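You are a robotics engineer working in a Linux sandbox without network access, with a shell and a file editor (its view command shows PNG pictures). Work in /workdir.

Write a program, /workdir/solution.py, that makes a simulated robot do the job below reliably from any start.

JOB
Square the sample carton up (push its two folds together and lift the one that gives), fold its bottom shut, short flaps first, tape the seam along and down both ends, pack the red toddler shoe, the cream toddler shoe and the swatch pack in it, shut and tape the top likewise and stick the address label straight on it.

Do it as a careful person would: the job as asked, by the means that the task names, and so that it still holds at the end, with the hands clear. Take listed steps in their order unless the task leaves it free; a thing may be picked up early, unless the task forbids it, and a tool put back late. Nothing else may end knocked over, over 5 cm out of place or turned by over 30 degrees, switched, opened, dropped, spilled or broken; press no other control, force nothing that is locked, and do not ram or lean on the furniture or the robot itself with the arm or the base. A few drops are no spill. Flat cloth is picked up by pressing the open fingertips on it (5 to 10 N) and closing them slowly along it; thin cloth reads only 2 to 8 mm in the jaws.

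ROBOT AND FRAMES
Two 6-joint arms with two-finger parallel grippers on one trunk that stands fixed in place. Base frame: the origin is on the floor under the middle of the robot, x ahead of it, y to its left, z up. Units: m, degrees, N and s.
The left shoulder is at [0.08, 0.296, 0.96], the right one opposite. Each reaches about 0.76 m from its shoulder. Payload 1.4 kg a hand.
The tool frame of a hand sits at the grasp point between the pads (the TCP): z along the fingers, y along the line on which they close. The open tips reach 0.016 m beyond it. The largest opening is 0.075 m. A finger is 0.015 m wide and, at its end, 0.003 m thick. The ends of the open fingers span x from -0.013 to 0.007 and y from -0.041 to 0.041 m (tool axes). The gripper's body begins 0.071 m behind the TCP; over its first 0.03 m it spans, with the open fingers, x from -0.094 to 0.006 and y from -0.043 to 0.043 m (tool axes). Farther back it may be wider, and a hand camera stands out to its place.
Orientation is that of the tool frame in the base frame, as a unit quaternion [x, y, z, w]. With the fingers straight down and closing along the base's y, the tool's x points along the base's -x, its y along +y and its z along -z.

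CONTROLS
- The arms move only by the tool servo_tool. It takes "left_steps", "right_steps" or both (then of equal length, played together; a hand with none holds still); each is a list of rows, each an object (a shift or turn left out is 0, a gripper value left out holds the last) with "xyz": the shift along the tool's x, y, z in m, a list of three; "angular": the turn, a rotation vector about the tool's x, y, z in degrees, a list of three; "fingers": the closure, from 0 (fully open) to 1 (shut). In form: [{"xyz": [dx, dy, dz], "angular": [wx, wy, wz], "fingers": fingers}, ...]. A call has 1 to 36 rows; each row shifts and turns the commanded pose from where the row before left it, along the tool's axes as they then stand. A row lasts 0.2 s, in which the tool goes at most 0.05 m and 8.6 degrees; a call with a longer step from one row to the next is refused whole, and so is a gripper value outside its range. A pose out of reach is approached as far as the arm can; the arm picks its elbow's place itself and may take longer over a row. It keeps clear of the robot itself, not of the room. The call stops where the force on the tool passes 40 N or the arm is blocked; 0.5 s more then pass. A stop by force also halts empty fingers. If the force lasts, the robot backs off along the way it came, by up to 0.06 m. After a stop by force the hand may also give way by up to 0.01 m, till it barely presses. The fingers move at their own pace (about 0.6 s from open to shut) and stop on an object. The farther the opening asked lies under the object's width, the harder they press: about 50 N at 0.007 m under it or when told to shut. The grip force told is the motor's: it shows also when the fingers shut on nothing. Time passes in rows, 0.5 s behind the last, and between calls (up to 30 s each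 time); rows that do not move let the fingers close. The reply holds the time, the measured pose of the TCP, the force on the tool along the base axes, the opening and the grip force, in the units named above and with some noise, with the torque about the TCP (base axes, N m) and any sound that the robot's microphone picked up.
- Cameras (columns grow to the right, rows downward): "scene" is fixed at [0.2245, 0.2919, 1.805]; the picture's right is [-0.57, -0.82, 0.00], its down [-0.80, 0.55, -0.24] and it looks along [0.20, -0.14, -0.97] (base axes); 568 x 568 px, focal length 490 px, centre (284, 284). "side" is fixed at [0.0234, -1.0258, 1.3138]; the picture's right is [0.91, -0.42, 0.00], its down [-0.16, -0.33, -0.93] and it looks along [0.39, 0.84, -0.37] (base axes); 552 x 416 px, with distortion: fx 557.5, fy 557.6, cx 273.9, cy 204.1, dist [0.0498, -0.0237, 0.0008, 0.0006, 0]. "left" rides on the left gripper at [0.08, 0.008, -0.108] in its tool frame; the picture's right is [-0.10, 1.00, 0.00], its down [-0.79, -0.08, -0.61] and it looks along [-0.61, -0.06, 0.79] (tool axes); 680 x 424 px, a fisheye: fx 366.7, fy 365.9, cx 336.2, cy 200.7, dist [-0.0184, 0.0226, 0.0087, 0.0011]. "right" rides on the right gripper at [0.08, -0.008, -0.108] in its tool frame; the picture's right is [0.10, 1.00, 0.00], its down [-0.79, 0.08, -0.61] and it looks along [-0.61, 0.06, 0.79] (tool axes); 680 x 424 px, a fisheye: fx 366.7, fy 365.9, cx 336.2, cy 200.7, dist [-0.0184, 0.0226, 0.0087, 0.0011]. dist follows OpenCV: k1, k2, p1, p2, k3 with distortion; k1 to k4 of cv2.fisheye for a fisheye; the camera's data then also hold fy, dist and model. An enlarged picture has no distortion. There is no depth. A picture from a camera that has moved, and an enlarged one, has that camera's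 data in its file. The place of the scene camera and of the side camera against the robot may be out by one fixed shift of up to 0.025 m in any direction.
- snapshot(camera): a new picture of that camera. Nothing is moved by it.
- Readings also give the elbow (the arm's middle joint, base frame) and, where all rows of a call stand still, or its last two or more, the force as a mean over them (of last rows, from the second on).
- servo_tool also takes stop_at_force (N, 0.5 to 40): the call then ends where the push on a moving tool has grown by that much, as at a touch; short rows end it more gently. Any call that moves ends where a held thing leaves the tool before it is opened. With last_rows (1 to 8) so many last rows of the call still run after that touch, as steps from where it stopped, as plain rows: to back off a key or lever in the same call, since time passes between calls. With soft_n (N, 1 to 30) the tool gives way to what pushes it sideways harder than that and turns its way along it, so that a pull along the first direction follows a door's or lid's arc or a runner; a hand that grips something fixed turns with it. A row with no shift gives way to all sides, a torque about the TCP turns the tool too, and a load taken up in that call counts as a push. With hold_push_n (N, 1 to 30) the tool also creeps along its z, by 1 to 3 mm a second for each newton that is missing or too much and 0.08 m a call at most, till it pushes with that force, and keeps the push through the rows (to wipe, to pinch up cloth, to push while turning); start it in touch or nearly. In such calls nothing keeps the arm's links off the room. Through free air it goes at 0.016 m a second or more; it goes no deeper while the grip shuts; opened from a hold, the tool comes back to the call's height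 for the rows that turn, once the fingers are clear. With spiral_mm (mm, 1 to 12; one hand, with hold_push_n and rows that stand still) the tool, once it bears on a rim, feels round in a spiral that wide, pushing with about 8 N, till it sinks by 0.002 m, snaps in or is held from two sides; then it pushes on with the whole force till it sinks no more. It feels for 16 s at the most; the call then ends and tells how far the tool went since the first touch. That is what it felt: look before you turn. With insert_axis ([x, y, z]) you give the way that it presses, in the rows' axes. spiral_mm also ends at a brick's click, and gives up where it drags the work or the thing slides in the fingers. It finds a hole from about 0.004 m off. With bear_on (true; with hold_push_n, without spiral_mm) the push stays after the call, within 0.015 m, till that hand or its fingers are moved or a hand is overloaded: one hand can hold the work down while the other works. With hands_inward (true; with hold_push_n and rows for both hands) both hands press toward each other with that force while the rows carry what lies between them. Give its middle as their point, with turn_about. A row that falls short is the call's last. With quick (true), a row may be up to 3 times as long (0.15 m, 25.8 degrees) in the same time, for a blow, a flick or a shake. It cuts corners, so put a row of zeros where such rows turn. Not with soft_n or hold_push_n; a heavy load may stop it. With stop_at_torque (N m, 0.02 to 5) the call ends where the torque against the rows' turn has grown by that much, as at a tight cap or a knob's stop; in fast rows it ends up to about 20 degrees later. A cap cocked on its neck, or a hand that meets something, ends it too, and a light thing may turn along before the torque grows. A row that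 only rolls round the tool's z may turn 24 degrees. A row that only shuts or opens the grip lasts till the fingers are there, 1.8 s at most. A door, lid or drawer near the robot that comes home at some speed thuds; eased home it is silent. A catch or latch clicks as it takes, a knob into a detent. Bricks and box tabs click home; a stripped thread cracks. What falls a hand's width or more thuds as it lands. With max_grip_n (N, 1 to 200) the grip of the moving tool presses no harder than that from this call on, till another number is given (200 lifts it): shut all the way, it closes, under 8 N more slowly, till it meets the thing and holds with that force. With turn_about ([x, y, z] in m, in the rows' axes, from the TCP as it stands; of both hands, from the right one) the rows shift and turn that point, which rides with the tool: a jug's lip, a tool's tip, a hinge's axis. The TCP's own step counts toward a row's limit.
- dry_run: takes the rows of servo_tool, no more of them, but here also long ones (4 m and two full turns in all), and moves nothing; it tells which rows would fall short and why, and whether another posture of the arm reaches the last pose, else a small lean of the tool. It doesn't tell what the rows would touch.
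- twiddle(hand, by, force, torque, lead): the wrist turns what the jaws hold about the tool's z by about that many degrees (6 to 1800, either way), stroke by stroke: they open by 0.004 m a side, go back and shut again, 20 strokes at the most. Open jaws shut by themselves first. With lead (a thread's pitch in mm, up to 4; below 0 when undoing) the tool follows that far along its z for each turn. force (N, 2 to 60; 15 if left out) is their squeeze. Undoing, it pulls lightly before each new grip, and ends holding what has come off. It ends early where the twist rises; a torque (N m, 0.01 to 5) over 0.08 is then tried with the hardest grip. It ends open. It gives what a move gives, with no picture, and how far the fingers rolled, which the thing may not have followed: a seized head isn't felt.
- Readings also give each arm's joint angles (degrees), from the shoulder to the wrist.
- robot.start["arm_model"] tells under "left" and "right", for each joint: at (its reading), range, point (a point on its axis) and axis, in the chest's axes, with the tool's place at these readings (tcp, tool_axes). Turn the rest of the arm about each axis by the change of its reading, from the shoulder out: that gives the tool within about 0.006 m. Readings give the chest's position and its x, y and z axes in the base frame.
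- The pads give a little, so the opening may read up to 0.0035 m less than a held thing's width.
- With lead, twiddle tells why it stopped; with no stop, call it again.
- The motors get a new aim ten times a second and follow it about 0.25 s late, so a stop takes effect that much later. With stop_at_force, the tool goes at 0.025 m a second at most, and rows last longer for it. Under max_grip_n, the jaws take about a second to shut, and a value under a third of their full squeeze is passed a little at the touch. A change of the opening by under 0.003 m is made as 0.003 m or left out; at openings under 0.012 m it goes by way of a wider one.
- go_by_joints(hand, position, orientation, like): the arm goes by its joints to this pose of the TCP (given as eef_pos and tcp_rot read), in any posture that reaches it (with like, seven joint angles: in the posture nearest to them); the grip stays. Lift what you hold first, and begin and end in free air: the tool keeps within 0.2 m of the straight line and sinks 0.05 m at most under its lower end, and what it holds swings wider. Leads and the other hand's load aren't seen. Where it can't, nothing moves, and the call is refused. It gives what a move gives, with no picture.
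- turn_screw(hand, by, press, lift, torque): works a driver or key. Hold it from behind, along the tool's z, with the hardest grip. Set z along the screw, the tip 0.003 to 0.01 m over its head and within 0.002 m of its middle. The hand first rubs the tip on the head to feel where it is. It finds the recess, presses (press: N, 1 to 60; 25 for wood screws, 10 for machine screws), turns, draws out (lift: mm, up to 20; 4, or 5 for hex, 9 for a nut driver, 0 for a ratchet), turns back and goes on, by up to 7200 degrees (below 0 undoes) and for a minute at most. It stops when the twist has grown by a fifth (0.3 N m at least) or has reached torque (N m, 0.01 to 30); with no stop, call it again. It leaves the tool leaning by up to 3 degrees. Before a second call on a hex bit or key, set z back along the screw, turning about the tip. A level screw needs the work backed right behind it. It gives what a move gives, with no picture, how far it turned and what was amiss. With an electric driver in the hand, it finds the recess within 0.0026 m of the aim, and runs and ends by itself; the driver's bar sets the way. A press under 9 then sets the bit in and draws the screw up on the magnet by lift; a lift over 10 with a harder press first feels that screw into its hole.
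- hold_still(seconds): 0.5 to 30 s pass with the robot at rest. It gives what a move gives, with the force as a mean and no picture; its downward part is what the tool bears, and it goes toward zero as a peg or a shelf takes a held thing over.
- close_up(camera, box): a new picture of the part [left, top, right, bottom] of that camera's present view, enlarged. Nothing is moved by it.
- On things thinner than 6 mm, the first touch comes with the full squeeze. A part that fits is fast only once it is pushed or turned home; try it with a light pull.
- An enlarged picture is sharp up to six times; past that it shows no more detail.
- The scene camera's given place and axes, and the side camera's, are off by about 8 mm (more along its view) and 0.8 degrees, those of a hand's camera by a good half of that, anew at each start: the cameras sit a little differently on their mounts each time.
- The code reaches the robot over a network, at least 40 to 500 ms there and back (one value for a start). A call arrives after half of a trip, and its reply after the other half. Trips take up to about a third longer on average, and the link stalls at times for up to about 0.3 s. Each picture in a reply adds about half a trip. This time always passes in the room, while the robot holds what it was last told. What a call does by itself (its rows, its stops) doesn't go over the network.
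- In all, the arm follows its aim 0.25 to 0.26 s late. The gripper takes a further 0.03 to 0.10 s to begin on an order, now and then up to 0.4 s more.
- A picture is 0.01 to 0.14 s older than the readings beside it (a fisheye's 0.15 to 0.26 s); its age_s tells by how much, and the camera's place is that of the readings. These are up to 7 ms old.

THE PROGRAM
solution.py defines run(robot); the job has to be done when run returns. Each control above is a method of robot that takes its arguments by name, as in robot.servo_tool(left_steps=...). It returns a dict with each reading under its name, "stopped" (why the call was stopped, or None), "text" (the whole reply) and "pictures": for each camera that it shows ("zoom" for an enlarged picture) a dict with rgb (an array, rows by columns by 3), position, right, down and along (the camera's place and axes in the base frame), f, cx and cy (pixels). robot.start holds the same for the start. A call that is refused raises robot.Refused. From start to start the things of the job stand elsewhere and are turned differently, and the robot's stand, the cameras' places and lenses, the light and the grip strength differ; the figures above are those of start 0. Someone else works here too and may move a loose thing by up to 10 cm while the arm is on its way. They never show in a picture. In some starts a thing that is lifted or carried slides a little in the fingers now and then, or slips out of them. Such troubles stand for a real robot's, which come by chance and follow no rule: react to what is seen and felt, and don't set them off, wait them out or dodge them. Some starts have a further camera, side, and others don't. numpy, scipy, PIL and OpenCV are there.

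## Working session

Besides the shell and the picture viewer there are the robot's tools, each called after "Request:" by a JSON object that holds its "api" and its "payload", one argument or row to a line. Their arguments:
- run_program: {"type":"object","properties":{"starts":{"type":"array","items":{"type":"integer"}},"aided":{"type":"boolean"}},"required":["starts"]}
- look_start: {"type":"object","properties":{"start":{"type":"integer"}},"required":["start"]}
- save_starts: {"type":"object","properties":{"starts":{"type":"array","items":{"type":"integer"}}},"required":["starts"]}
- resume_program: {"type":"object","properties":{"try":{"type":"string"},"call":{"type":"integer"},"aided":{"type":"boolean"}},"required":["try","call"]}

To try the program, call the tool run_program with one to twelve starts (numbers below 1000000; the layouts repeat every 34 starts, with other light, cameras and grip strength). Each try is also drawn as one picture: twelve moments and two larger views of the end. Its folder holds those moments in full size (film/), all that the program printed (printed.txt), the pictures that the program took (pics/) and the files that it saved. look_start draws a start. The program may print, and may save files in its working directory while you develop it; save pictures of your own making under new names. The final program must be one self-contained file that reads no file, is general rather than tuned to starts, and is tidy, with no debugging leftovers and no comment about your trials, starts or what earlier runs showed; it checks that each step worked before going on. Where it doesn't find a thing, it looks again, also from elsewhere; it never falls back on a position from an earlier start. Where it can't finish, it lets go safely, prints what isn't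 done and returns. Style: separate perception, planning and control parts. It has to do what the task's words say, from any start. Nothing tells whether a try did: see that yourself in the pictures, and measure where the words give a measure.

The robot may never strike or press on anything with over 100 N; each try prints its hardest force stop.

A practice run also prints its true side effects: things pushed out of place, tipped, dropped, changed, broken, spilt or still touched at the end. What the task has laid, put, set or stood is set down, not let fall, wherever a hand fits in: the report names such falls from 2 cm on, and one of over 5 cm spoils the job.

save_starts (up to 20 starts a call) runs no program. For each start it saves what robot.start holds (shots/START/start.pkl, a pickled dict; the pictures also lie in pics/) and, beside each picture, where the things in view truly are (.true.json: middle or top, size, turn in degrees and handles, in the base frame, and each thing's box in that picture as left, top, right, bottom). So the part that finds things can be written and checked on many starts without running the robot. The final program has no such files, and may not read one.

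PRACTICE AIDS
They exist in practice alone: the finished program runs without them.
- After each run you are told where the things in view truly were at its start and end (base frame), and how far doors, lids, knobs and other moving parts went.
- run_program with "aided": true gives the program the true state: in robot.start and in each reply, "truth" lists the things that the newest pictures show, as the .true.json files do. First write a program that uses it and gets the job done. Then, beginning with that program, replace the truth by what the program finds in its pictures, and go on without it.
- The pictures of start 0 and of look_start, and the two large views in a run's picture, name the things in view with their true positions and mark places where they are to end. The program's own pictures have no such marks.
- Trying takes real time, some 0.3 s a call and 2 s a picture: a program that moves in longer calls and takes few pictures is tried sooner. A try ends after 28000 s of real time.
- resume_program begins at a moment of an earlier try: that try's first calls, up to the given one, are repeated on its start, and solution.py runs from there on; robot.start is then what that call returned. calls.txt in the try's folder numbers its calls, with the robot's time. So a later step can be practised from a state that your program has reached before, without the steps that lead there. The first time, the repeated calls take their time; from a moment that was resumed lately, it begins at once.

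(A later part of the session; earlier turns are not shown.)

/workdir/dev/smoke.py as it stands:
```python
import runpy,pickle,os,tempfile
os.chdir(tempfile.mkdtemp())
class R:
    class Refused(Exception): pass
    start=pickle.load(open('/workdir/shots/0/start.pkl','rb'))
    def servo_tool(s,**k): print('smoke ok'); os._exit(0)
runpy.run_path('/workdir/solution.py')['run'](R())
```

```bash
cd /workdir && cat src/a_geometry.py
```

```text
"""Erects, packs, tapes and labels the sample carton with two soft arms.

Parts: GEOMETRY (frames, arm and work models), PERCEPTION (what the pictures show),
PLANNING (hand paths and their rating), CONTROL (driving the arms) and JOB (the steps and their checks).
Lengths are in m, angles in degrees, forces in N.
"""
import copy
import itertools
import math
import re
from contextlib import suppress
from dataclasses import dataclass, field, replace
from functools import partial

import cv2
import numpy as np
from scipy.ndimage import map_coordinates
from scipy.optimize import least_squares
from scipy.spatial.transform import Rotation

# ======================================================================================================
# GEOMETRY
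# ======================================================================================================

ZERO = np.zeros(3)
EYE = np.eye(3)
AHEAD, LEFTWARD, UP = EYE
TABLE = 0.74


class Trouble(Exception):
    """A step did not work out."""


def unit(vector):
    vector = np.asarray(vector, float)
    return vector / np.linalg.norm(vector)


def cos_sin(degrees):
    return math.cos(math.radians(degrees)), math.sin(math.radians(degrees))


def wrap(degrees, period=360):
    return (degrees + period / 2) % period - period / 2


def heading_of(vector):
    return math.degrees(math.atan2(vector[1], vector[0]))


def at_height(point, z):
    return np.array([point[0], point[1], z])


def turn(axis, degrees):
    """Rotation matrix about an axis, or a stack of them for an array of angles."""
    x, y, z = unit(axis)
    cross = np.array([[0, -z, y], [z, 0, -x], [-y, x, 0]])
    angle = np.radians(degrees)[..., None, None]
    return EYE + np.sin(angle) * cross + (1 - np.cos(angle)) * (cross @ cross)


def yaw(degrees):
    c, s = cos_sin(degrees)
    return np.array([[c, -s, 0], [s, c, 0], [0, 0, 1]])


def rotvec(matrix):
    return np.degrees(Rotation.from_matrix(matrix).as_rotvec())


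def from_rotvec(degrees):
    return Rotation.from_rotvec(np.radians(degrees)).as_matrix()


def angle_between(first, second):
    return math.degrees(math.acos(np.clip((np.sum(first * second) - 1) / 2, -1, 1)))


def slerp(first, second, share):
    return first @ from_rotvec(rotvec(first.T @ second) * share)


def tool_axes(z, x=None, y=None):
    """Tool orientation with the fingers along z and its x or y axis as near as can be to the one given."""
    z = unit(z)
    x = unit(np.cross(y, z)) if x is None else unit(x - z * np.dot(x, z))
    return np.column_stack([x, np.cross(z, x), z])


@dataclass
class Box:
    centre: np.ndarray
    axes: np.ndarray
    half: tuple

    def distance(self, points):
        """Signed distance of points from the box."""
        beyond = np.abs((points - self.centre) @ self.axes) - self.half
        return np.linalg.norm(beyond.clip(0), axis=-1) + beyond.max(-1).clip(None, 0)

    def corners(self):
        signs = np.array(list(itertools.product((-1, 1), repeat=3)))
        return self.centre + (signs * self.half) @ self.axes.T


# --- The arms ---

SIDE = {'left': 1, 'right': -1}
JOINT_LOW = np.array([-148, -88, 2, -88, 2, -118.0])
JOINT_HIGH = np.array([173, 118, 175, 88, 178, 118.0])
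SHOULDER_OFFSET, UPPER_ARM, FOREARM, FOREARM_CRANK, WRIST_LINK = 0.02, 0.264, 0.25224, 13.76, 0.0739
WRIST_TO_TCP = np.array([0.0441, 0, 0.1664])
TIPS = np.array([0, 0, 0.016])
FULL_OPENING = 0.075


def arm_base(hand):
    return np.array([0.06, 0.3 * SIDE[hand], 0.96])


def forward(hand, joints):
    """TCP, tool axes, elbow and end of the forearm for one or many sets of joint angles."""
    side = SIDE[hand]
    q = np.moveaxis(np.asarray(joints, float), -1, 0)
    swing = turn(UP, -side * q[0])
    out = swing[..., 0]

    def link(pitch):
        pitch = np.radians(pitch)[..., None]
        return out * np.sin(pitch) + UP * np.cos(pitch)

    elbow = arm_base(hand) + out * SHOULDER_OFFSET + UPPER_ARM * link(q[1])
    forearm_end = elbow + FOREARM * link(q[1] + q[2] - FOREARM_CRANK)
    pitch = q[1] + q[2] + q[3]
    axes = swing @ turn(LEFTWARD, pitch) @ turn(AHEAD, side * (90 - q[4])) @ turn(UP, -side * q[5])
    return forearm_end + WRIST_LINK * link(pitch) + axes @ WRIST_TO_TCP, axes, elbow, forearm_end


def inverse(hand, tcp, axes):
    """Joint angles for one or many tool poses, and how many degrees they keep from the arm's limits."""
    side = SIDE[hand]
    wrist = tcp - axes @ WRIST_TO_TCP - arm_base(hand)
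    swing = np.degrees(np.arctan2(wrist[..., 1], wrist[..., 0]))
    local = turn(UP, -swing) @ axes
    x, z = local[..., 0], local[..., 2]
    pitch = (np.arctan2(z[..., 0], z[..., 2]) + np.pi / 4) % (2 * np.pi) - np.pi / 4
    unrolled = np.stack([np.cos(pitch), 0 * pitch, -np.sin(pitch)], -1)
    roll = np.arctan2((x * np.cross(z, unrolled)).sum(-1), (x * unrolled).sum(-1))
    out = np.hypot(wrist[..., 0], wrist[..., 1]) - SHOULDER_OFFSET - WRIST_LINK * np.sin(pitch)
    rise = wrist[..., 2] - WRIST_LINK * np.cos(pitch)
    reach = np.hypot(out, rise)
    bend = np.arccos(np.clip((reach ** 2 - UPPER_ARM ** 2 - FOREARM ** 2) / (2 * UPPER_ARM * FOREARM), -1, 0.998))
    shoulder = np.arctan2(out, rise) - np.arctan2(FOREARM * np.sin(bend), UPPER_ARM + FOREARM * np.cos(bend))
    elbow = bend + math.radians(FOREARM_CRANK)
    sideways = np.pi / 2 + side * np.arcsin(np.clip(z[..., 1], -1, 1))
    joints = np.degrees(np.stack([0 * roll, shoulder, elbow, pitch - shoulder - elbow, sideways, -side * roll], -1))
    joints[..., 0] = -side * swing
    slack = np.minimum(joints - JOINT_LOW, JOINT_HIGH - joints).min(-1)
    return joints, np.minimum(slack, (UPPER_ARM + FOREARM - 0.003 - reach) * 800)


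def jacobian(hand, joints):
    """Motion of the tool (m and rad, base axes) for each radian of each joint."""
    tcp, axes, _, _ = forward(hand, joints + np.vstack([np.zeros(6), np.eye(6) * 0.01]))
    return np.vstack([(tcp[1:] - tcp[0]).T, np.radians(rotvec(axes[1:] @ axes[0].T)).T]) / math.radians(0.01)


@dataclass(frozen=True)
class Aim:
    """Brings the tool's point `at` to `point`, pushing there and bearing a weight that acts at `weight_at`."""
    point: np.ndarray
    axes: np.ndarray
    opening: float = 0.0
    push: np.ndarray = field(default_factory=ZERO.copy)
    at: np.ndarray = field(default_factory=TIPS.copy)
    weight: float = 0.0
    weight_at: np.ndarray = field(default_factory=ZERO.copy)

    @property
    def tcp(self):
        return self.point - self.axes @ self.at

    def shifted(self, by, **changes):
        return replace(self, point=self.point + by, **changes)

    def carried(self, old, new):
        """The same aim at work that has gone from one place to another."""
        turned = yaw(new.heading - old.heading)
        return replace(self, point=at_height(new.centre + turned @ (self.point - old.centre), self.point[2]),
                       axes=turned @ self.axes, push=turned @ self.push)

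    def toward(self, goal, share):
        start = self.tcp + self.axes @ goal.at
        return replace(goal, point=start + (goal.point - start) * share, axes=slerp(self.axes, goal.axes, share),
                       push=self.push + (goal.push - self.push) * share,
                       weight=self.weight + (goal.weight - self.weight) * share)


# --- The carton ---

LENGTH, WIDTH, HEIGHT, FLAP, BOARD = 0.24, 0.17, 0.101, 0.0855, 0.0036
OPEN, SPRUNG, SHUT = (0, 0, 0), (90, 50, 50), (90, 90, 90)


@dataclass(frozen=True)
class Placed:
    """Something that stands on the table; `along` is its long side."""
    centre: np.ndarray
    heading: float

    @property
    def axes(self):
        return yaw(self.heading)

    @property
    def along(self):
        return self.axes[:, 0]

    @property
    def across(self):
        return self.axes[:, 1]

    def spot(self, along, across, z):
        return at_height(self.centre + self.along * along + self.across * across, z)

    def moved(self, dx, dy, turned=0):
        return replace(self, centre=self.centre + (dx, dy, 0), heading=self.heading + turned)

    def block(self, along, across, low, high):
        """The box that spans these ranges in the thing's own axes, with heights over the table."""
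        return Box(self.spot(sum(along) / 2, sum(across) / 2, TABLE + (low + high) / 2), self.axes,
                   ((along[1] - along[0]) / 2, (across[1] - across[0]) / 2, (high - low) / 2))


class FlatCarton(Placed):
    """The carton before it is squared up; `along` runs from the fold that stays down to the one that gives."""
    HALF, DEPTH = (LENGTH + WIDTH) / 2, HEIGHT / 2 + FLAP

    def flattened(self):
        return self

    def opened(self, angle):
        return Carton(self.spot(WIDTH / 2 * (cos_sin(angle)[0] - 1), 0, TABLE), self.heading, lying=True, shear=angle - 90)

    def boxes(self):
        panels = []
        for size, along, height, slope, deep in ((LENGTH, -WIDTH, 0.002, 0, 0.137), (WIDTH, LENGTH, 0.005, 2, 0.133),
                                                 (WIDTH, -LENGTH, 0.009, 2, 0.133), (LENGTH, WIDTH, 0.012, 0, 0.137)):
            centre, axes = self.spot(along / 2, 0, TABLE + height), self.axes @ turn(LEFTWARD, -slope)
            panels += [Box(centre, axes, (size / 2, deep - FLAP, BOARD / 2)), Box(centre, axes, (size / 2 - 0.003, deep, BOARD / 2))]
        return panels


@dataclass(frozen=True)
class Carton(Placed):
    """The squared carton; `along` runs from the left hand's end to the right hand's.

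    `upper` and `lower` hold the angles of the (short, near, far) flaps; while the carton lies, `upper` is its near end.
    """
    upper: tuple = OPEN
    lower: tuple = OPEN
    lying: bool = False
    shear: float = 0.0

    @property
    def middle(self):
        if self.lying:
            return at_height(self.centre, TABLE + WIDTH / 2 * cos_sin(self.shear)[0] + BOARD)
        return at_height(self.centre, TABLE + HEIGHT / 2 + (FLAP if self.lower == OPEN else BOARD / 2))

    @property
    def balance_point(self):
        """The empty carton's centre of weight, which lies toward its open end."""
        return self.middle + (-self.across if self.lying else UP) * 0.013 * ((self.upper == OPEN) - (self.lower == OPEN))

    @property
    def rim(self):
        """Height of the upper long flaps' creases."""
        return self.middle[2] + HEIGHT / 2

    @property
    def top(self):
        return self.rim + BOARD / 2

    def tipped(self):
        """The carton after a quarter turn in which its near side goes up."""
        if self.lying:
            return replace(self, lying=False)
        return replace(self, lying=True, upper=self.lower, lower=self.upper, shear=0.0)

    def flattened(self):
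        """The lying carton as it would be if it fell flat."""
        return FlatCarton(self.spot(WIDTH / 2 * (1 + cos_sin(self.shear)[1]), 0, TABLE), self.heading)

    def on_flap(self, outward, angle, radius, gap=0.0):
        """A point over an upper flap, given the way that its wall faces, and the direction that folds the flap."""
        short = abs(outward @ self.along) > 0.5
        c, s = cos_sin(angle)
        crease = at_height(self.centre + outward * (LENGTH if short else WIDTH) / 2, self.rim - BOARD * short)
        folding = -UP * s - outward * c
        return crease + (UP * c - outward * s) * radius - folding * gap, folding

    def hollow(self):
        """The room between the walls and the open flaps."""
        return self.block((-LENGTH / 2, LENGTH / 2), (-WIDTH / 2, WIDTH / 2), 0, self.rim + FLAP - TABLE)

    def surround(self):
        """Thick walls round the hollow, which no part of a hand can straddle."""
        hollow = self.hollow()
        return [replace(hollow, centre=hollow.centre + sign * way) for sign in (1, -1) for way in (self.along * LENGTH, self.across * WIDTH)]

    def boxes(self):
        side, tube = (UP, -self.across) if self.lying else (self.across, UP)
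        side = turn(tube, self.shear) @ side
        panels = []
        for kind, run, size, offset in ((0, side, WIDTH, self.along * (LENGTH + BOARD) / 2),
                                        (1, self.along, LENGTH, side * (WIDTH + BOARD) / 2)):
            crease = HEIGHT / 2 - BOARD * (1 - kind)
            for sign in (1, -1):
                wall = self.middle + sign * offset
                inward = np.cross(tube, run) * (sign if kind == 0 else -sign)
                panels.append(Box(wall, np.column_stack([run, tube, inward]), (size / 2, crease, BOARD / 2)))
                for end, angles in ((tube, self.upper), (-tube, self.lower)):
                    c, s = cos_sin(angles[kind * (1 + (sign > 0))])
                    out = end * c + inward * s
                    panels.append(Box(wall + end * crease + out * FLAP / 2, np.column_stack([run, out, inward * c - end * s]),
                                      (size / 2 - 0.003, FLAP / 2, BOARD / 2)))
        return panels


# --- The other things ---

@dataclass(frozen=True)
class Gun(Placed):
    """The tape gun, head first. It is canted from its proper side about its length, and its head is pitched up.

    RESTS holds the cant and pitch in which it can come to rest; the points below are taken from its middle.
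    """
    cant: float = 0.0
    pitch: float = 0.0
    RESTS = ((0, 0), (180, 0), (90, 7), (270, 22))
    GRIPPED, SQUEEZE = (0.015, 0.047), 200
    HANDLE, GRIP, ROLL, ROLLER = np.array([[-0.0868, -0.0175, 0], [-0.056, -0.0175, -0.002], [0.036, 0.007, 0], [0.141, -0.050, 0]])
    ROLL_RADIUS, ROLLER_RADIUS, HALF_WIDTH = 0.0555, 0.012, 0.029
    WEIGHT, WEIGHT_AT = 5.4, np.array([0.02, 0, 0])

    @property
    def frame(self):
        return self.axes @ turn(LEFTWARD, -self.pitch) @ turn(AHEAD, self.cant)

    def point(self, of):
        """Where a point of it lies while its roll rests on the table."""
        c, s = cos_sin(self.cant)
        roll_height = self.HALF_WIDTH * abs(c) + self.ROLL_RADIUS * abs(s)
        return at_height(self.centre, TABLE + roll_height - self.frame[2] @ self.ROLL) + np.asarray(of) @ self.frame.T

    def part(self, middle, half):
        return [Box(self.point(middle), self.frame, half)]

    def wheel(self, middle, radius, half_width):
        centre, frame = self.point(middle), self.frame
        return [Box(centre, frame @ yaw(angle), (radius, 0.41 * radius, half_width)) for angle in (0, 45, 90, 135)]

    def handle(self):
        return self.part(self.HANDLE, (0.0615, 0.0095, 0.014))

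    def plate(self):
        """The side plate that joins handle, roll and roller."""
        pieces = ((0.004, -0.006, 0.052, 0.028), (0.069, -0.02, 0.013, 0.024), (0.1, -0.034, 0.02, 0.014), (0.13, -0.047, 0.012, 0.007))
        return [box for x, y, *half in pieces for box in self.part((x, y, 0.001 - self.HALF_WIDTH), (*half, 0.001))]

    def boxes(self):
        head = self.part((0.117, -0.0315, 0), (0.037, 0.0315, self.HALF_WIDTH))
        return self.handle() + self.wheel(self.ROLL, self.ROLL_RADIUS, self.HALF_WIDTH) + head

    def is_like(self, other):
        return (self.cant == other.cant and np.linalg.norm((self.centre - other.centre)[:2]) < 0.028
                and abs(wrap(self.heading - other.heading)) < 15)


class Shoe(Placed):
    """`along` points to the toe, off whose dome the jaws would slide; GRIPS is where they hold (least, liked, most)."""
    SIZE, GRIPPED, SQUEEZE, GRIPS, DRAWN_AT = (0.141, 0.05, 0.045), (0.026, 0.048), 25, (-0.024, -0.012, -0.003), (-0.035, 0.016)

    def boxes(self):
        length, width, height = self.SIZE
        return [self.block((-length / 2, length / 2), (-width / 2, width / 2), 0, height)]


class Swatch(Shoe):
    SIZE, GRIPPED, GRIPS, DRAWN_AT = (0.075, 0.046, 0.025), (0.034, 0.056), (-0.018, 0, 0.018), (0, 0.025)


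class Label(Placed):
    """The label; `along` points to the end that stands out of its feeder."""
    HALF, GRIPPED, SQUEEZE = (0.057, 0.038), (-0.001, 0.002), 200
    FEEDER_HEIGHT = 0.075

    def sheet(self):
        return [Box(self.centre, self.axes, (*self.HALF, 0.0002))]

    def boxes(self):
        return self.sheet() + [self.block((-0.086, 0.034), (-0.06, 0.06), 0, self.FEEDER_HEIGHT)]
```

```bash
cd /workdir && cat an/fake.py; tail -8 /tmp/fake_before.txt; cat mk.sh
```

```text
"""dry check of the job with an ideal robot and ideal sight"""
from pl import *
import pl as PL
m=src('a','b','c','d','e'); from scipy.spatial.transform import Rotation as Rot
def one(n):
    flat,bench=layout(n); cv=lambda o:getattr(m,type(o).__name__)(o.centre,o.heading); out=[]
    class Fake:
        class Refused(Exception): pass
        def __init__(s): s.start=pickle.load(open(f'/workdir/shots/{n}/start.pkl','rb')); s.r=dict(s.start,text='heard rip',stopped=None); s.calls=0
        def servo_tool(s,**kw):
            for h in SIDE:
                p=np.array(s.r[h+'_eef_pos']); R=Rot.from_quat(s.r[h+'_tcp_rot'])
                for row in kw.get(h+'_steps',[]):
                    p=p+R.apply(row.get('xyz',[0,0,0])); R=R*Rot.from_rotvec(np.radians(row.get('angular',[0,0,0])))
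                    if 'fingers' in row: s.r[h+'_grip_width']=(1-row['fingers'])*.075 or {25:.04,200:.02}.get(kw.get('max_grip_n'),0)
                s.r[h+'_eef_pos']=p; s.r[h+'_tcp_rot']=R.as_quat(); s.r[h+'_joint angles']=np.insert(inverse(h,p,R.as_matrix())[0],2,0)
            s.calls+=1; s.r['time']+=.8+.2*len(kw.get('left_steps') or kw['right_steps']); return dict(s.r)
        def hold_still(s,seconds): s.r['time']+=seconds; return dict(s.r)
    r=Fake(); m.JOINT_FRICTION=m.JOINT_FRICTION*0; m.JOINT_STIFFNESS=m.JOINT_STIFFNESS*0+1e3; j=m.Job(r)
    def sc(e,*a): j.carton=e
    j.see_carton=sc; j.see_thing=lambda n,*a:j.bench.things[n]; j.look=lambda *a:None; m.find_label_on_carton=lambda l,c:(m.label_on(c,0),c); m.find_label_on_feeder=lambda l:None; j.hand_view=lambda h:None; m.is_background=lambda v:False; m.find_held_gun=lambda *a:(0,m.ZERO); m.find_carton=lambda *a,**k:None; m.taped=lambda *a:[True]*12; j.holds=lambda *a:True; j.long_flap_angles=lambda:j.carton.upper[1:]
    fr=M.find_route; hd=m.Job.handle
    def h2(s):
        if s.strain>1.1: out.append('[handle %.1f]'%s.strain)
        if 'squeeze' in s.phases and s.result.lying==j.carton.lying:
            w=np.r_[(s.result.centre-j.carton.centre)[:2],s.result.heading-j.carton.heading]; g=np.min([j.bench.room_for(j.carton.moved(*w*k)) for k in np.linspace(0,1,9)],0)
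            if g[0]<-.02 or g[1]<-.003: out.append('[room %d %d]'%tuple(g*1000))
        hd(j,s)
    j.handle=h2
    def r2(p):
        s=m.Job.ready(j,p)
        if s.strain>1: out.append('[strain %.1f]'%s.strain)
        return s
    j.ready=r2
    def fr2(*a):
        w=fr(*a)
        if w[1]>.003: out.append('[route %s %d]'%(a[0][0],w[1]*1000))
        z=forward(a[0],w[0])[0][:,2]
        if len(a[4]) and z.max()>max(z[0],z[-1])+.07: out.append('[high %s %.2f]'%(j.held.name[:3],z.max()))
        return w
    m.find_route=fr2
    j.stand_aside(swing=70)
    for a in m.SIGHTS: j.come(m.plan_sight(cv(flat),j.bench,*a).phases['come'])
    j.stand_aside(swing=95); j.carton=cv(flat); j.bench=m.Bench(bench.edge,{k:cv(v) for k,v in bench.things.items()}); j.gun_home=j.bench.things['gun']; t0=time.time()
    for i,(name,step) in list(enumerate(j.steps()))[1:]:
        out.append('%d:'%i)
        try: step()
        except m.Trouble as e: out.append('TROUBLE %s'%e); break
    out=[o for o,p in zip(out,out[1:]+[':']) if not(o[-1]==p[-1]==':')]
    return '%d cpu %d calls %d t %d '%(n,time.time()-t0,r.calls,r.r['time'])+' '.join(out)
pmap(one,[int(a) for a in sys.argv[1:]] or range(34))
24 cpu 38 calls 354 t 1238 
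25 cpu 45 calls 377 t 1292 9: [room -43 36] [room -44 36] [room -31 36]
26 cpu 38 calls 355 t 1245 
27 cpu 48 calls 370 t 1296 
28 cpu 72 calls 350 t 1239 15: [strain 1.1] [high lab 1.06]
29 cpu 38 calls 356 t 1243 
30 cpu 45 calls 357 t 1251 15: [high lab 1.06]
31 cpu 39 calls 349 t 1216 5: [room -33 103] [room -33 103] [room -22 102] 9: [room -25 44] [room -25 46]
#!/bin/bash
cd /workdir; (cat src/[a-e]_*.py; echo "RES='$RES'.split(); STOP=${STOP:-99}; HELP=${HELP:-1}; SHOTS=${SHOTS:-1}; RETRY=${RETRY:-0}"; cat dev/h.py $EXTRA) > solution.py && python3 -m py_compile solution.py
[ -n "$RES" ] || python3 -u dev/smoke.py
```

```bash
cd /workdir && cat src/b_perception.py | sed -n 1,330p
```

```text
# ======================================================================================================
# PERCEPTION
# ======================================================================================================

BOX_EDGES = [(a, a + bit) for a in range(8) for bit in (1, 2, 4) if not a & bit]


class View:
    """A picture with its camera."""

    def __init__(self, picture):
        self.rgb = np.asarray(picture['rgb'], np.uint8)
        self.origin = np.array(picture['position'], float)
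        self.axes = np.column_stack([picture['right'], picture['down'], picture['along']])
        self.focus = np.array([picture['f'], picture.get('fy', picture['f'])], float)
        self.middle = np.array([picture['cx'], picture['cy']], float) - 0.5
        self.fisheye = picture['dist'] if picture.get('model') == 'fisheye' else None

    def placed(self, origin, axes):
        view = copy.copy(self)
        view.origin, view.axes = origin, axes
        return view

    def project(self, points):
        local = (np.asarray(points) - self.origin) @ self.axes
        if self.fisheye is None:
            return self.middle + self.focus * local[..., :2] / local[..., 2:]
        radius = np.linalg.norm(local[..., :2], axis=-1, keepdims=True) + 1e-9
        angle = np.arctan2(radius, local[..., 2:]).clip(0, 1.4)
        angle = angle * np.polyval([*self.fisheye[::-1], 1], angle ** 2)
        return self.middle + self.focus * local[..., :2] * angle / radius

    def on_level(self, pixels, z):
        """Where the rays through pixels of an undistorted picture meet the level z."""
        flat = (np.asarray(pixels, float) - self.middle) / self.focus
        rays = np.concatenate([flat, np.ones_like(flat[..., :1])], -1) @ self.axes.T
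        return self.origin + rays * (z - self.origin[2]) / rays[..., 2:]

    def pixel_size(self, point):
        return np.linalg.norm(point - self.origin, axis=-1) / self.focus[0]

    def shows(self, pixels):
        return ((pixels > 3) & (pixels < np.array(self.rgb.shape[1::-1]) - 4)).all(-1)

    def silhouette(self, boxes):
        image = np.zeros(self.rgb.shape[:2], np.uint8)
        for box in boxes:
            points = self.project(box.corners() if self.fisheye is None else edge_points([box]))
            cv2.fillConvexPoly(image, cv2.convexHull(np.round(points * 16).astype(np.int32)), 1, shift=4)
        return image > 0


def edge_points(boxes, count=10):
    """Points along the boxes' edges, leaving out the very short ones."""
    ends = np.array([box.corners() for box in boxes])[:, BOX_EDGES].reshape(-1, 2, 3)
    ends = ends[np.linalg.norm(ends[:, 0] - ends[:, 1], axis=1) > 0.012]
    share = ((np.arange(count) + 0.5) / count)[:, None]
    return (ends[:, :1] * (1 - share) + ends[:, 1:] * share).reshape(-1, 3)


def disc(radius):
    return cv2.getStructuringElement(cv2.MORPH_ELLIPSE, (2 * max(1, round(radius)) + 1,) * 2)


def morph(mask, operation, radius):
    return cv2.morphologyEx(mask.astype(np.uint8), operation, disc(radius)) > 0


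def blobs(mask):
    """The connected parts of a mask with their holes filled, largest first."""
    contours = cv2.findContours(mask.astype(np.uint8), cv2.RETR_EXTERNAL, cv2.CHAIN_APPROX_NONE)[0]
    for contour in sorted(contours, key=cv2.contourArea, reverse=True):
        yield cv2.drawContours(np.zeros(mask.shape, np.uint8), [contour], 0, 1, -1) > 0


def filled(mask):
    contours = cv2.findContours(mask.astype(np.uint8), cv2.RETR_EXTERNAL, cv2.CHAIN_APPROX_NONE)[0]
    return cv2.drawContours(np.zeros(mask.shape, np.uint8), contours, -1, 1, -1) > 0


def hull(mask):
    corners = cv2.convexHull(np.argwhere(mask)[:, ::-1].astype(np.int32))
    return cv2.fillConvexPoly(np.zeros(mask.shape, np.uint8), corners, 1) > 0


def signed_distance(mask):
    inside, outside = (cv2.distanceTransform(part.astype(np.uint8), cv2.DIST_L2, 5) for part in (mask, ~mask))
    return np.where(mask, 0.5 - inside, outside - 0.5).clip(-1000, 1000).astype(float)


def sample(image, pixels):
    return map_coordinates(image, np.moveaxis(pixels[..., ::-1], -1, 0), order=1, mode='nearest')


def outline_of(view, boxes):
    """Which of the boxes' edge points lie on their outline in the view."""
    pixels = view.project(edge_points(boxes))
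    silhouette = filled(morph(view.silhouette(boxes), cv2.MORPH_CLOSE, 0.005 / view.pixel_size(boxes[0].centre)))
    return view.shows(pixels) & (sample(signed_distance(silhouette), pixels) > -1.3)


def table_white(view):
    """The table's colour in a view."""
    spots = np.stack(np.meshgrid(np.arange(0.3, 0.68, 0.01), np.arange(-0.5, 0.55, 0.01), [TABLE]), -1).reshape(-1, 3)
    pixels = view.project(spots)
    columns, rows = pixels[view.shows(pixels)].astype(int).T
    colours = view.rgb[rows, columns].astype(float)
    if len(colours) < 50:
        raise Trouble('the table is not in view')
    blue = colours[:, 2]
    low, high = np.percentile(blue[blue >= 0.68 * np.percentile(blue, 98)], (45, 80))
    return np.median(colours[(blue >= low) & (blue <= high)], axis=0)


class Look:
    """A view with its colours against the table's (how red, yellow and bright) and the part that the arms hide."""

    def __init__(self, view, white, balls=()):
        self.view = view
        self.pixel = (view.origin[2] - TABLE - 0.05) / view.focus[0]
        level = (cv2.GaussianBlur(view.rgb.astype(np.float32), (0, 0), 0.7) + 2) / (white + 2)
        self.red = np.log(level[..., 0] / level[..., 1])
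        self.yellow = np.log(level[..., 1] / level[..., 2])
        self.bright = level[..., 1]
        warm = self.red + self.yellow
        self.brown = (warm > 0.27) & (self.red > 0.3 * self.yellow) & (self.red < 1.5 * self.yellow) & (self.bright > 0.045)
        self.card = self.brown & (warm < 0.85) & (self.bright > 0.2)
        self.reddish = (self.red > 0.35) & (self.yellow < 0.35 * self.red)
        self.blue = (self.yellow < -0.2) & (self.red < 0.05)
        self.dark = (self.bright < 0.45) & (np.abs(self.red) + np.abs(self.yellow) < 0.3) | (self.bright < 0.1)
        hidden = np.zeros(self.red.shape, np.uint8)
        for ball in balls:
            centre = np.clip(view.project(ball[:3]), -1e5, 1e5).astype(int)
            cv2.circle(hidden, tuple(centre.tolist()), int((ball[3] + 0.012) / view.pixel_size(ball[:3])), 1, -1)
        self.hidden = hidden > 0

    def patches(self, mask, z, least=0.0):
        """Each connected part of a mask, with the rectangle that it covers on the level z: (part, place, length, width)."""
        for part in blobs(mask):
            contour = max(cv2.findContours(part.astype(np.uint8), cv2.RETR_EXTERNAL, cv2.CHAIN_APPROX_NONE)[0], key=len)
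            points = self.view.on_level(contour[:, 0], z)[:, :2].astype(np.float32)
            if cv2.contourArea(points) < least:
                return
            centre, size, angle = cv2.minAreaRect(points * 1000)
            place = Placed(np.array([centre[0] / 1000, centre[1] / 1000, z]), angle + 90 * (size[1] > size[0]))
            yield part, place, max(size) / 1000, min(size) / 1000

    def clean(self, mask, specks=0.0, gaps=0.0):
        """A mask without specks and gaps up to these radii."""
        if specks:
            mask = morph(mask, cv2.MORPH_OPEN, specks / self.pixel)
        return morph(mask, cv2.MORPH_CLOSE, gaps / self.pixel) if gaps else mask

    def at(self, image, points):
        return sample(image.astype(float), self.view.project(np.array(points)))

    def fit(self, mask, model, count, reach=0.012):
        """Fits the outline of model(x), a list of boxes, to a mask; gives x and the share of the outline that agrees."""
        distance, x = signed_distance(mask), np.zeros(count + 1)
        size = self.view.pixel_size(model(x)[0].centre)
        for scale in (reach, reach / 3, 0.0015):
            outline = outline_of(self.view, model(x))
            seen = outline & (self.at(self.hidden, edge_points(model(x))) < 0.5)
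            if seen.sum() <= 0.45 * outline.sum():
                return x, 0.0

            def misfit(x):
                """The last of x is how many mm the mask spills over the outline."""
                return (self.at(distance, edge_points(model(x))[seen]) * size + x[-1] / 1000) / scale

            x = least_squares(lambda x: np.r_[misfit(x), 0.02 * x, x[-1] * 0.001 / scale], x, loss='cauchy', max_nfev=15, ftol=1e-3).x
        agrees = np.abs(misfit(x)) < 2.2
        slopes = np.array([misfit(x + step) - misfit(x - step) for step in np.eye(count + 1)[:2] * 2])[:, agrees] * 1.5 / 4
        return x, float(agrees.mean()) * (np.linalg.eigvalsh(slopes @ slopes.T)[0] > 3 and abs(x[-1]) < 7)


def nudged(thing, x):
    """A thing shifted by x[0] and x[1] mm and turned by x[2] degrees."""
    return thing.moved(x[0] / 1000, x[1] / 1000, x[2])


def in_reach(place, farthest=0.78):
    return 0.15 < place.centre[0] < farthest and abs(place.centre[1]) < 0.68


def find_flat_carton(look):
    mask = look.clean(look.card, 0.002, 0.005)
    for _, place, length, width in look.patches(look.clean(mask, 0.02), TABLE + 0.01, 0.05):
        if abs(length - 2 * FlatCarton.HALF) < 0.04 and abs(width - HEIGHT - 2 * FLAP) < 0.04:
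            def slot_brightness(flat):
                return min(look.at(look.bright, [flat.spot(along, across, TABLE + 0.012) for across in (-0.11, -0.08, 0.08, 0.11)]).mean()
                           for along in WIDTH - flat.HALF + np.arange(-0.02, 0.02, 0.001))

            flat = min((FlatCarton(place.centre, wrap(place.heading + half) - 90) for half in (90, 270)), key=slot_brightness)
            x, agreement = look.fit(mask, lambda x: nudged(flat, x).boxes(), 3)
            if agreement > 0.6:
                return nudged(flat, x)
    return None


def find_carton(look, *states, least=0.62, most_hidden=0.25):
    """The flat or squared carton, in that one of the states which fits best; their places need only be rough."""
    colour = look.card if isinstance(states[0], FlatCarton) else look.brown
    walled_in = look.clean(filled(look.clean(colour, gaps=0.005)), 0.02)
    mask = look.clean(look.clean(colour | walled_in, gaps=0.001), 0.002, 0.005)
    mask = np.any([part for part, *_ in look.patches(mask, TABLE, 0.003)] or [mask], axis=0)
    bulk = next(blobs(look.clean(next(blobs(mask), mask), 0.03)), None)
    if bulk is None:
        return None

    def middle(image):
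        return look.view.on_level(np.argwhere(image).mean(0)[::-1], TABLE + 0.1) if image.any() else ZERO

    def limp(state):
        return isinstance(state, Carton) and state.lower == OPEN and state.upper != SHUT

    def least_card(state):
        """A label may cover a part of the finished carton."""
        return 0.7 if isinstance(state, Carton) and state.lower == state.upper == SHUT else 0.88

    def fit(start):
        def varied(x):
            return replace(nudged(start, x), shear=start.shear + x[3]) if limp(start) else nudged(start, x)

        x, agreement = look.fit(mask, lambda x: varied(x).boxes(), 3 + limp(start))
        covered = look.view.silhouette(varied(x).boxes())
        likely = (agreement > least and look.hidden[filled(covered)].mean() < most_hidden
                  and (mask | look.dark | look.reddish)[covered & ~look.hidden].mean() > least_card(start) and top_agrees(look, varied(x)))
        return agreement * likely, varied(x)

    def centred(state):
        return state.moved(*(middle(bulk) - middle(filled(look.view.silhouette(state.boxes()))))[:2])

    fits = [fit(state) for state in states]
    starts = [centred(state) for state in states]
    starts += [centred(replace(state, shear=shear)) for state in states if limp(state) for shear in (0, -25) if abs(shear - state.shear) > 12]
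    for turned in (0, 15, -15, 35, -35, 60, -60, 90):
        if max(agreement for agreement, _ in fits) > (0.85 if abs(turned) < 30 else 0):
            break
        fits += [fit(start.moved(0, 0, turned)) for start in starts if abs(turned) < 40 or not (limp(start) and start.lying)]
    agreement, carton = max(fits, key=lambda found: found[0])
    return carton if agreement else None


def top_agrees(look, carton):
    """With one end shut, a lying carton has nearly the outline of a standing one; its top is plain, theirs taped or hollow."""
    if isinstance(carton, FlatCarton) or {carton.upper, carton.lower} != {OPEN, SHUT}:
        return True
    z = TABLE + (WIDTH + 2 * BOARD if carton.lying else HEIGHT + FLAP)
    spots = [carton.spot(along, across, z) for along in np.linspace(-0.11, 0.11, 23) for across in np.linspace(-0.075, 0.04, 6)]
    darker, brighter = np.percentile(look.at(look.bright, spots)[look.at(look.hidden, spots) < 0.5], (15, 85))
    shaded, has_tape = darker < 0.45 * brighter, np.mean(taped(look, carton, z)) > 0.4
    if carton.lying:
        return not shaded and not has_tape
    return has_tape or carton.upper == OPEN


def taped(look, carton, z):
    """For each twelfth of the carton's middle line, from left to right: whether its colour differs from the card's beside it."""
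    def colour(along, offsets):
        points = [carton.spot(along + step, offset, z) for step in (-0.003, 0, 0.003) for offset in offsets]
        return np.median([look.at(look.red, points), look.at(look.yellow, points), np.log(look.at(look.bright, points)) / 2], axis=1)

    return [np.linalg.norm(colour(along, (-0.014, -0.008, 0.008, 0.014)) - colour(along, (-0.04, -0.034, 0.034, 0.04))) > 0.05
            for along in (np.arange(12) - 5.5) * LENGTH / 12]


def flap_angle(look, carton, outward):
    """How far the upper long flap on the side `outward` is folded, by where its free edge shows: 0 if none does, None if it is hidden."""
    spread = np.linspace(-0.46, 0.46, 23)[:, None] * carton.along * LENGTH
    contrasts = {}
    for angle in range(14, 66):
        edge = carton.on_flap(outward, angle, FLAP)[0] + spread
        edge = edge[look.at(look.hidden, edge) < 0.5]
        if len(edge) < 12:
            return None
        sides = [look.at(look.bright, edge + outward * step) for step in (-0.002, 0.002)]
        contrasts[angle] = np.median(np.abs(np.log(sides[0] / sides[1])))
    return max(contrasts, key=contrasts.get) if max(contrasts.values()) > 0.15 else 0


def find_gun(look):
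    """The handle is a bar of a brighter red than the shoe's; the head beside it tells which way round and which way up the gun lies."""
    scarlet = look.clean(look.reddish & (look.bright * np.exp(look.red) > 0.52), 0.002)
    red = look.clean(look.reddish & morph(scarlet, cv2.MORPH_DILATE, 0.003 / look.pixel), 0.002)
    for part, place, length, width in look.patches(red, TABLE + 0.035, 0.001):
        if 0.075 < length < 0.155 and width < 0.055 and in_reach(place, 0.9):
            gun = max(guns_with_handle(place, length), key=partial(head_likeness, look))
            x, agreement = look.fit(part, lambda x: nudged(gun, x).handle(), 3, reach=0.006)
            covered = gun.cant == 180
            gun = gun if covered else nudged(gun, x)
            if head_likeness(look, gun) > 0.6 and (covered or agreement > 0.6):
                return gun
    return None


def guns_with_handle(place, length):
    """Guns in all their rests, whose handles have one end in common with this bar."""
    for way, skew, end, rest in itertools.product((0, 180), (0, -8, 8), (1, -1), Gun.RESTS):
        bar = place.moved(0, 0, way + skew)
        gun = Gun(bar.spot(end * length / 2, 0, TABLE), wrap(bar.heading), *rest)
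        yield gun.moved(*(gun.centre - gun.point(Gun.HANDLE + AHEAD * end * 0.063))[:2])


def head_likeness(look, gun):
    """How well the picture agrees with the gun's head: a grey plate, a brown roll with a red hub, a roller, and nothing brown round it."""
    plain, facing = ~look.brown & ~look.reddish, np.sign(gun.frame[:, 2] @ (look.view.origin - gun.point(gun.ROLL)))
    parts = [(gun.wheel(gun.ROLL, 0.07, 0.042), plain), (gun.wheel(gun.ROLL, 0.05, 0.024), look.brown),
             (gun.wheel(gun.ROLL + UP * 0.025 * facing, 0.035, 0.001), look.reddish),
             (gun.wheel(gun.ROLLER, Gun.ROLLER_RADIUS, 0.025), look.brown | look.dark)]
    parts.insert(1 if facing > 0 else 4, (gun.plate(), plain))
    free, shares, weights = ~look.hidden, [0], [1]
    for boxes, colour in parts[::-1]:
        shown = look.view.silhouette(boxes) & free
        free = free & ~shown
        if shown.any():
            shares.append(colour[shown].mean())
            weights.append(min(math.sqrt(shown.sum()) * look.pixel * 1000, 40) * (0.5 if colour is plain else 1))
    return np.average(shares, weights=weights) * (sum(weights) > 75)


def find_held_gun(look, middle, axes):
    """By the two rims of its roll: how far the gun has drooped in the fingers from this pose, and how far it lies to the side."""
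    spokes = turn(UP, np.arange(0, 360, 5)) @ AHEAD
    spokes = spokes[spokes @ axes.T @ unit(look.view.origin - middle) > 0.3]
    rims = Gun.ROLL + np.vstack([spokes * Gun.ROLL_RADIUS + UP * side for side in (-0.024, 0.024)])
    droops, slides = np.array(list(itertools.product(np.arange(-8, 16, 0.5), np.arange(-0.016, 0.016, 0.0005)))).T
    offsets = slides[:, None] - np.sin(np.radians(droops))[:, None] * (rims - Gun.GRIP)[:, 0]
    points, step = middle + rims @ axes.T + offsets[..., None] * axes[:, 2], 0.0012 * axes[:, 2]
```

```bash
cd /workdir && cat src/d_control.py
```

```text
# ======================================================================================================
# CONTROL
# ======================================================================================================

JOINT_FRICTION = np.array([0.33, 0.9, 0.85, 0.85, 0.8, 0.85])
JOINT_STIFFNESS = np.radians([80, 80, 80, 10, 10, 10.0])
ROWS_PER_CALL, ROW_SHIFT, ROW_TURN = 36, 0.049, 8.5
SLIGHT_LACK = 0.022


class Blocked(Trouble):
    """A move ended before its last row."""


class Arms:
    """Drives the soft arms: each command leads its aim by what joint friction, pushes and loads take away."""

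    def __init__(self, robot):
        self.robot = robot
        self.reading = robot.start
        self.heard = ''
        self.error = {hand: (np.zeros(6), ZERO) for hand in SIDE}
        self.command, self.doubt, self.sense, self.aim = {}, {}, {}, {}
        for hand in SIDE:
            self.aim[hand] = Aim(ZERO, EYE, self.opening(hand))
            self._restart(hand)

    def read_pose(self, hand):
        return np.array(self.reading[hand + '_eef_pos']), Rotation.from_quat(self.reading[hand + '_tcp_rot']).as_matrix()

    def pose(self, hand):
        """Pose of the tool, with the measured error of the readings taken out."""
        offsets, shift = self.error[hand]
        tcp, axes, _, _ = forward(hand, self.joints(hand) + offsets)
        return tcp + shift, axes

    def point(self, hand):
        """Where the aimed point of the tool has got to."""
        tcp, axes = self.pose(hand)
        return tcp + axes @ self.aim[hand].at

    def lag(self, hand):
        return self.aim[hand].point - self.point(hand)

    def joints(self, hand):
        return np.delete(self.reading[hand + '_joint angles'], 2)

    def true_joints(self, hand):
        """The joint angles with which a flawless arm would have the tool's pose."""
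        return inverse(hand, *self.pose(hand))[0]

    def correct(self, error):
        """Takes up each arm's measured joint offsets and shift."""
        self.error = error
        for hand in SIDE:
            tcp, axes = self.pose(hand)
            self.aim[hand] = Aim(tcp, axes, self.aim[hand].opening, at=ZERO)

    def opening(self, hand):
        return self.reading[hand + '_grip_width']

    def wait(self, seconds):
        self.reading = self.robot.hold_still(seconds=seconds)

    def grip(self, hand, opening, force=200):
        self.aim[hand] = replace(self.aim[hand], opening=opening)
        self.reading = self.robot.servo_tool(**{hand + '_steps': [{'fingers': 1 - opening / FULL_OPENING}]}, max_grip_n=force)
        self.doubt[hand] += 9 * ('out of reach' in self.reading['text'])

    def settle(self, *hands):
        """Takes out what free hands still lack of their aims."""
        for _ in range(2):
            late = [hand for hand in hands if np.linalg.norm(self.lag(hand)) > 0.0025]
            for hand in late:
                self.doubt[hand] += 3
            if late:
                self.move({hand: [self.aim[hand]] for hand in late})

    def relieve(self, hand):
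        """Raises a hand until it no longer presses on what it has set down, so that it does not lunge when it opens."""
        for _ in range(5):
            if self.reading[hand + '_contact_force'][2] > 6.5:
                self.work({hand: [self.aim[hand].shifted(UP * 0.006)]})

    def where(self, hand):
        """The aim at which the hand would rest where it is."""
        return replace(self.aim[hand], point=self.point(hand), axes=self.pose(hand)[1], push=ZERO)

    def work(self, paths, step=0.012, swing=5):
        """Moves hands that are in touch with something."""
        self.move(paths, step, swing, free=False)

    def move(self, paths, step=0.03, swing=7, free=True):
        """Takes the hands through their lists of aims in step with each other."""
        self.heard = ''
        for _ in range(4):
            paths = self._play(self._sample(paths, step, swing), free)
            if not paths:
                return
        raise Blocked('the fingers keep catching')

    def _play(self, fine, free):
        """Gives the aims that remain if the robot stops because open fingers have lost touch with the work."""
        leads = {hand: self._lead(hand, aims, free) for hand, aims in fine.items()}
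        poses = {hand: list(zip(*forward(hand, lead[0])[:2], [aim.opening for aim in fine[hand]])) for hand, lead in leads.items()}
        goals = [dict(zip(poses, together)) for together in zip(*poses.values())]
        done = 0
        while done <= len(goals):
            rows = list(itertools.islice(self._rows(goals + goals[-1:], done), ROWS_PER_CALL))
            played, lost = self._send([row for _, row in rows])
            done = (math.floor if played == ROWS_PER_CALL else math.ceil)(rows[played - 1][0])
            if lost and not fine.get(lost, [self.aim[lost]])[-1].opening:
                raise Blocked('what the fingers held has left them')
            if lost:
                return {hand: aims[min(done, len(aims)) - 1:] for hand, aims in fine.items()}
        for hand, (commands, expected, sense) in leads.items():
            self.aim[hand], self.sense[hand] = fine[hand][-1], sense
            self.doubt[hand] += 0.25
            if free and np.allclose(self.command[hand][0], poses[hand][-1][0]):
                self._reckon(hand, *forward(hand, commands[-1] + self.joints(hand) - expected)[:2])
        return None

    def _reckon(self, hand, tcp, axes):
        """Draws the command, which is known only as a sum of rows, toward the one that the readings point to."""
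        old_tcp, old_axes = self.command[hand]
        off = max(np.linalg.norm(tcp - old_tcp) / 0.02, angle_between(old_axes, axes) / 6)
        doubt = self.doubt[hand] + 3 * (off > 0.5)
        trust = doubt / (doubt + 1) / max(off, 1)
        self.command[hand], self.doubt[hand] = (old_tcp + (tcp - old_tcp) * trust, slerp(old_axes, axes, trust)), doubt * (1 - trust)

    def _rows(self, goals, first):
        """Poses no more than a row apart, each with the number of goals that are reached by then."""
        last = dict(self.command)
        for index in range(first, len(goals)):
            legs = {hand: (*last[hand][:2], *pose) for hand, pose in goals[index].items()}
            count = math.ceil(max(max(np.linalg.norm(p1 - p0) / ROW_SHIFT, angle_between(r0, r1) / ROW_TURN, 1)
                                  for p0, r0, p1, r1, _ in legs.values()))
            for share in np.arange(1, count + 1) / count:
                yield index + share, {hand: (p0 + (p1 - p0) * share, slerp(r0, r1, share), opening)
                                      for hand, (p0, r0, p1, r1, opening) in legs.items()}
            last = goals[index]

    def _send(self, rows):
        """One call. Tells how many rows were played, for a row that falls short is the last, and which hand lost its hold."""
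        before, steps = [self.command] + rows, {hand + '_steps': [] for hand in rows[0]}
        for last, row in zip(before, rows):
            for hand, (tcp, axes, opening) in row.items():
                back = last[hand][1].T
                steps[hand + '_steps'].append({'xyz': (back @ (tcp - last[hand][0])).tolist(), 'angular': rotvec(back @ axes).tolist(),
                                               'fingers': float(np.clip(1 - opening / FULL_OPENING, 0, 1))})
        self.reading = self.robot.servo_tool(**steps)
        text, reason = self.reading['text'], self.reading['stopped']
        self.heard += ' '.join(line for line in text.splitlines() if 'heard' in line)
        if reason:
            for hand in SIDE:
                self._restart(hand)
            lost = re.search(r'row (\d+) \((left|right) hand\): the held thing left', reason)
            if not lost:
                raise Blocked(reason)
            return int(lost[1]), lost[2]
        short = re.findall(r'(left|right) hand out of reach.*?row (\d+).*?short by ([\d.]+) m', text)
        played = min([int(row) for _, row, _ in short] + [len(rows)])
        self.command = {**self.command, **{hand: pose[:2] for hand, pose in rows[played - 1].items()}}
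        for hand, _, lack in short:
            (p0, r0), (p1, r1) = before[played - 1][hand][:2], self.command[hand]
            back = min((float(lack) + 1e-4) / (np.linalg.norm(p1 - p0) + 1e-4), 1)
            self.command[hand], self.doubt[hand] = (p1 + (p0 - p1) * back, slerp(r1, r0, back)), 9.0
        if any(float(lack) > SLIGHT_LACK for _, _, lack in short):
            self.aim = {hand: self.where(hand) for hand in SIDE}
            raise Blocked('the aim is out of reach')
        return played, None

    def _restart(self, hand):
        """Takes up the place where the hand stands as its command."""
        self.command[hand], self.doubt[hand], self.sense[hand] = self.read_pose(hand), 9.0, np.zeros(6)
        self.aim[hand] = self.where(hand)

    def _sample(self, paths, step, swing):
        fine = {hand: [self.aim[hand]] for hand in paths}
        for index in range(max(len(path) for path in paths.values())):
            legs = {hand: (fine[hand][-1], path[min(index, len(path) - 1)]) for hand, path in paths.items()}
            count = max(max(np.linalg.norm(goal.tcp - start.tcp) / step, angle_between(start.axes, goal.axes) / swing,
                            np.linalg.norm(goal.push - start.push) / 4, abs(goal.weight - start.weight) / 0.5, 1)
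                        for start, goal in legs.values())
            count = math.ceil(count - 1e-3)
            for hand, (start, goal) in legs.items():
                fine[hand] += [start.toward(goal, (row + 1) / count) for row in range(count)]
        return fine

    def _lead(self, hand, aims, free):
        """Joint commands for the aims, where the joints should then end, and which way each last turned."""
        offsets, shift = self.error[hand]
        wanted = inverse(hand, np.array([aim.tcp - shift for aim in aims]), np.array([aim.axes for aim in aims]))[0] - offsets
        wanted = wanted.clip(JOINT_LOW + 1, JOINT_HIGH - 1)
        expected, sense, commands = self.joints(hand) if free else wanted[0], self.sense[hand], []
        for index, aim in enumerate(aims):
            change = wanted[max(index, 1)] - expected
            moving = np.abs(change) > (0.12 if free else 0.03)
            sense = np.where(moving, np.sign(change), sense)
            if index:
                expected = np.where(moving, wanted[index], expected)
            lift = UP * aim.weight
            wrench = np.r_[aim.push + lift, np.cross(aim.axes @ aim.at, aim.push) + np.cross(aim.axes @ aim.weight_at, lift)]
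            give = jacobian(hand, wanted[index]).T @ wrench / JOINT_STIFFNESS if wrench.any() else 0
            commands.append(np.clip(expected + JOINT_FRICTION * sense + give, JOINT_LOW + 0.3, JOINT_HIGH - 0.3))
        return np.array(commands), expected, sense
```

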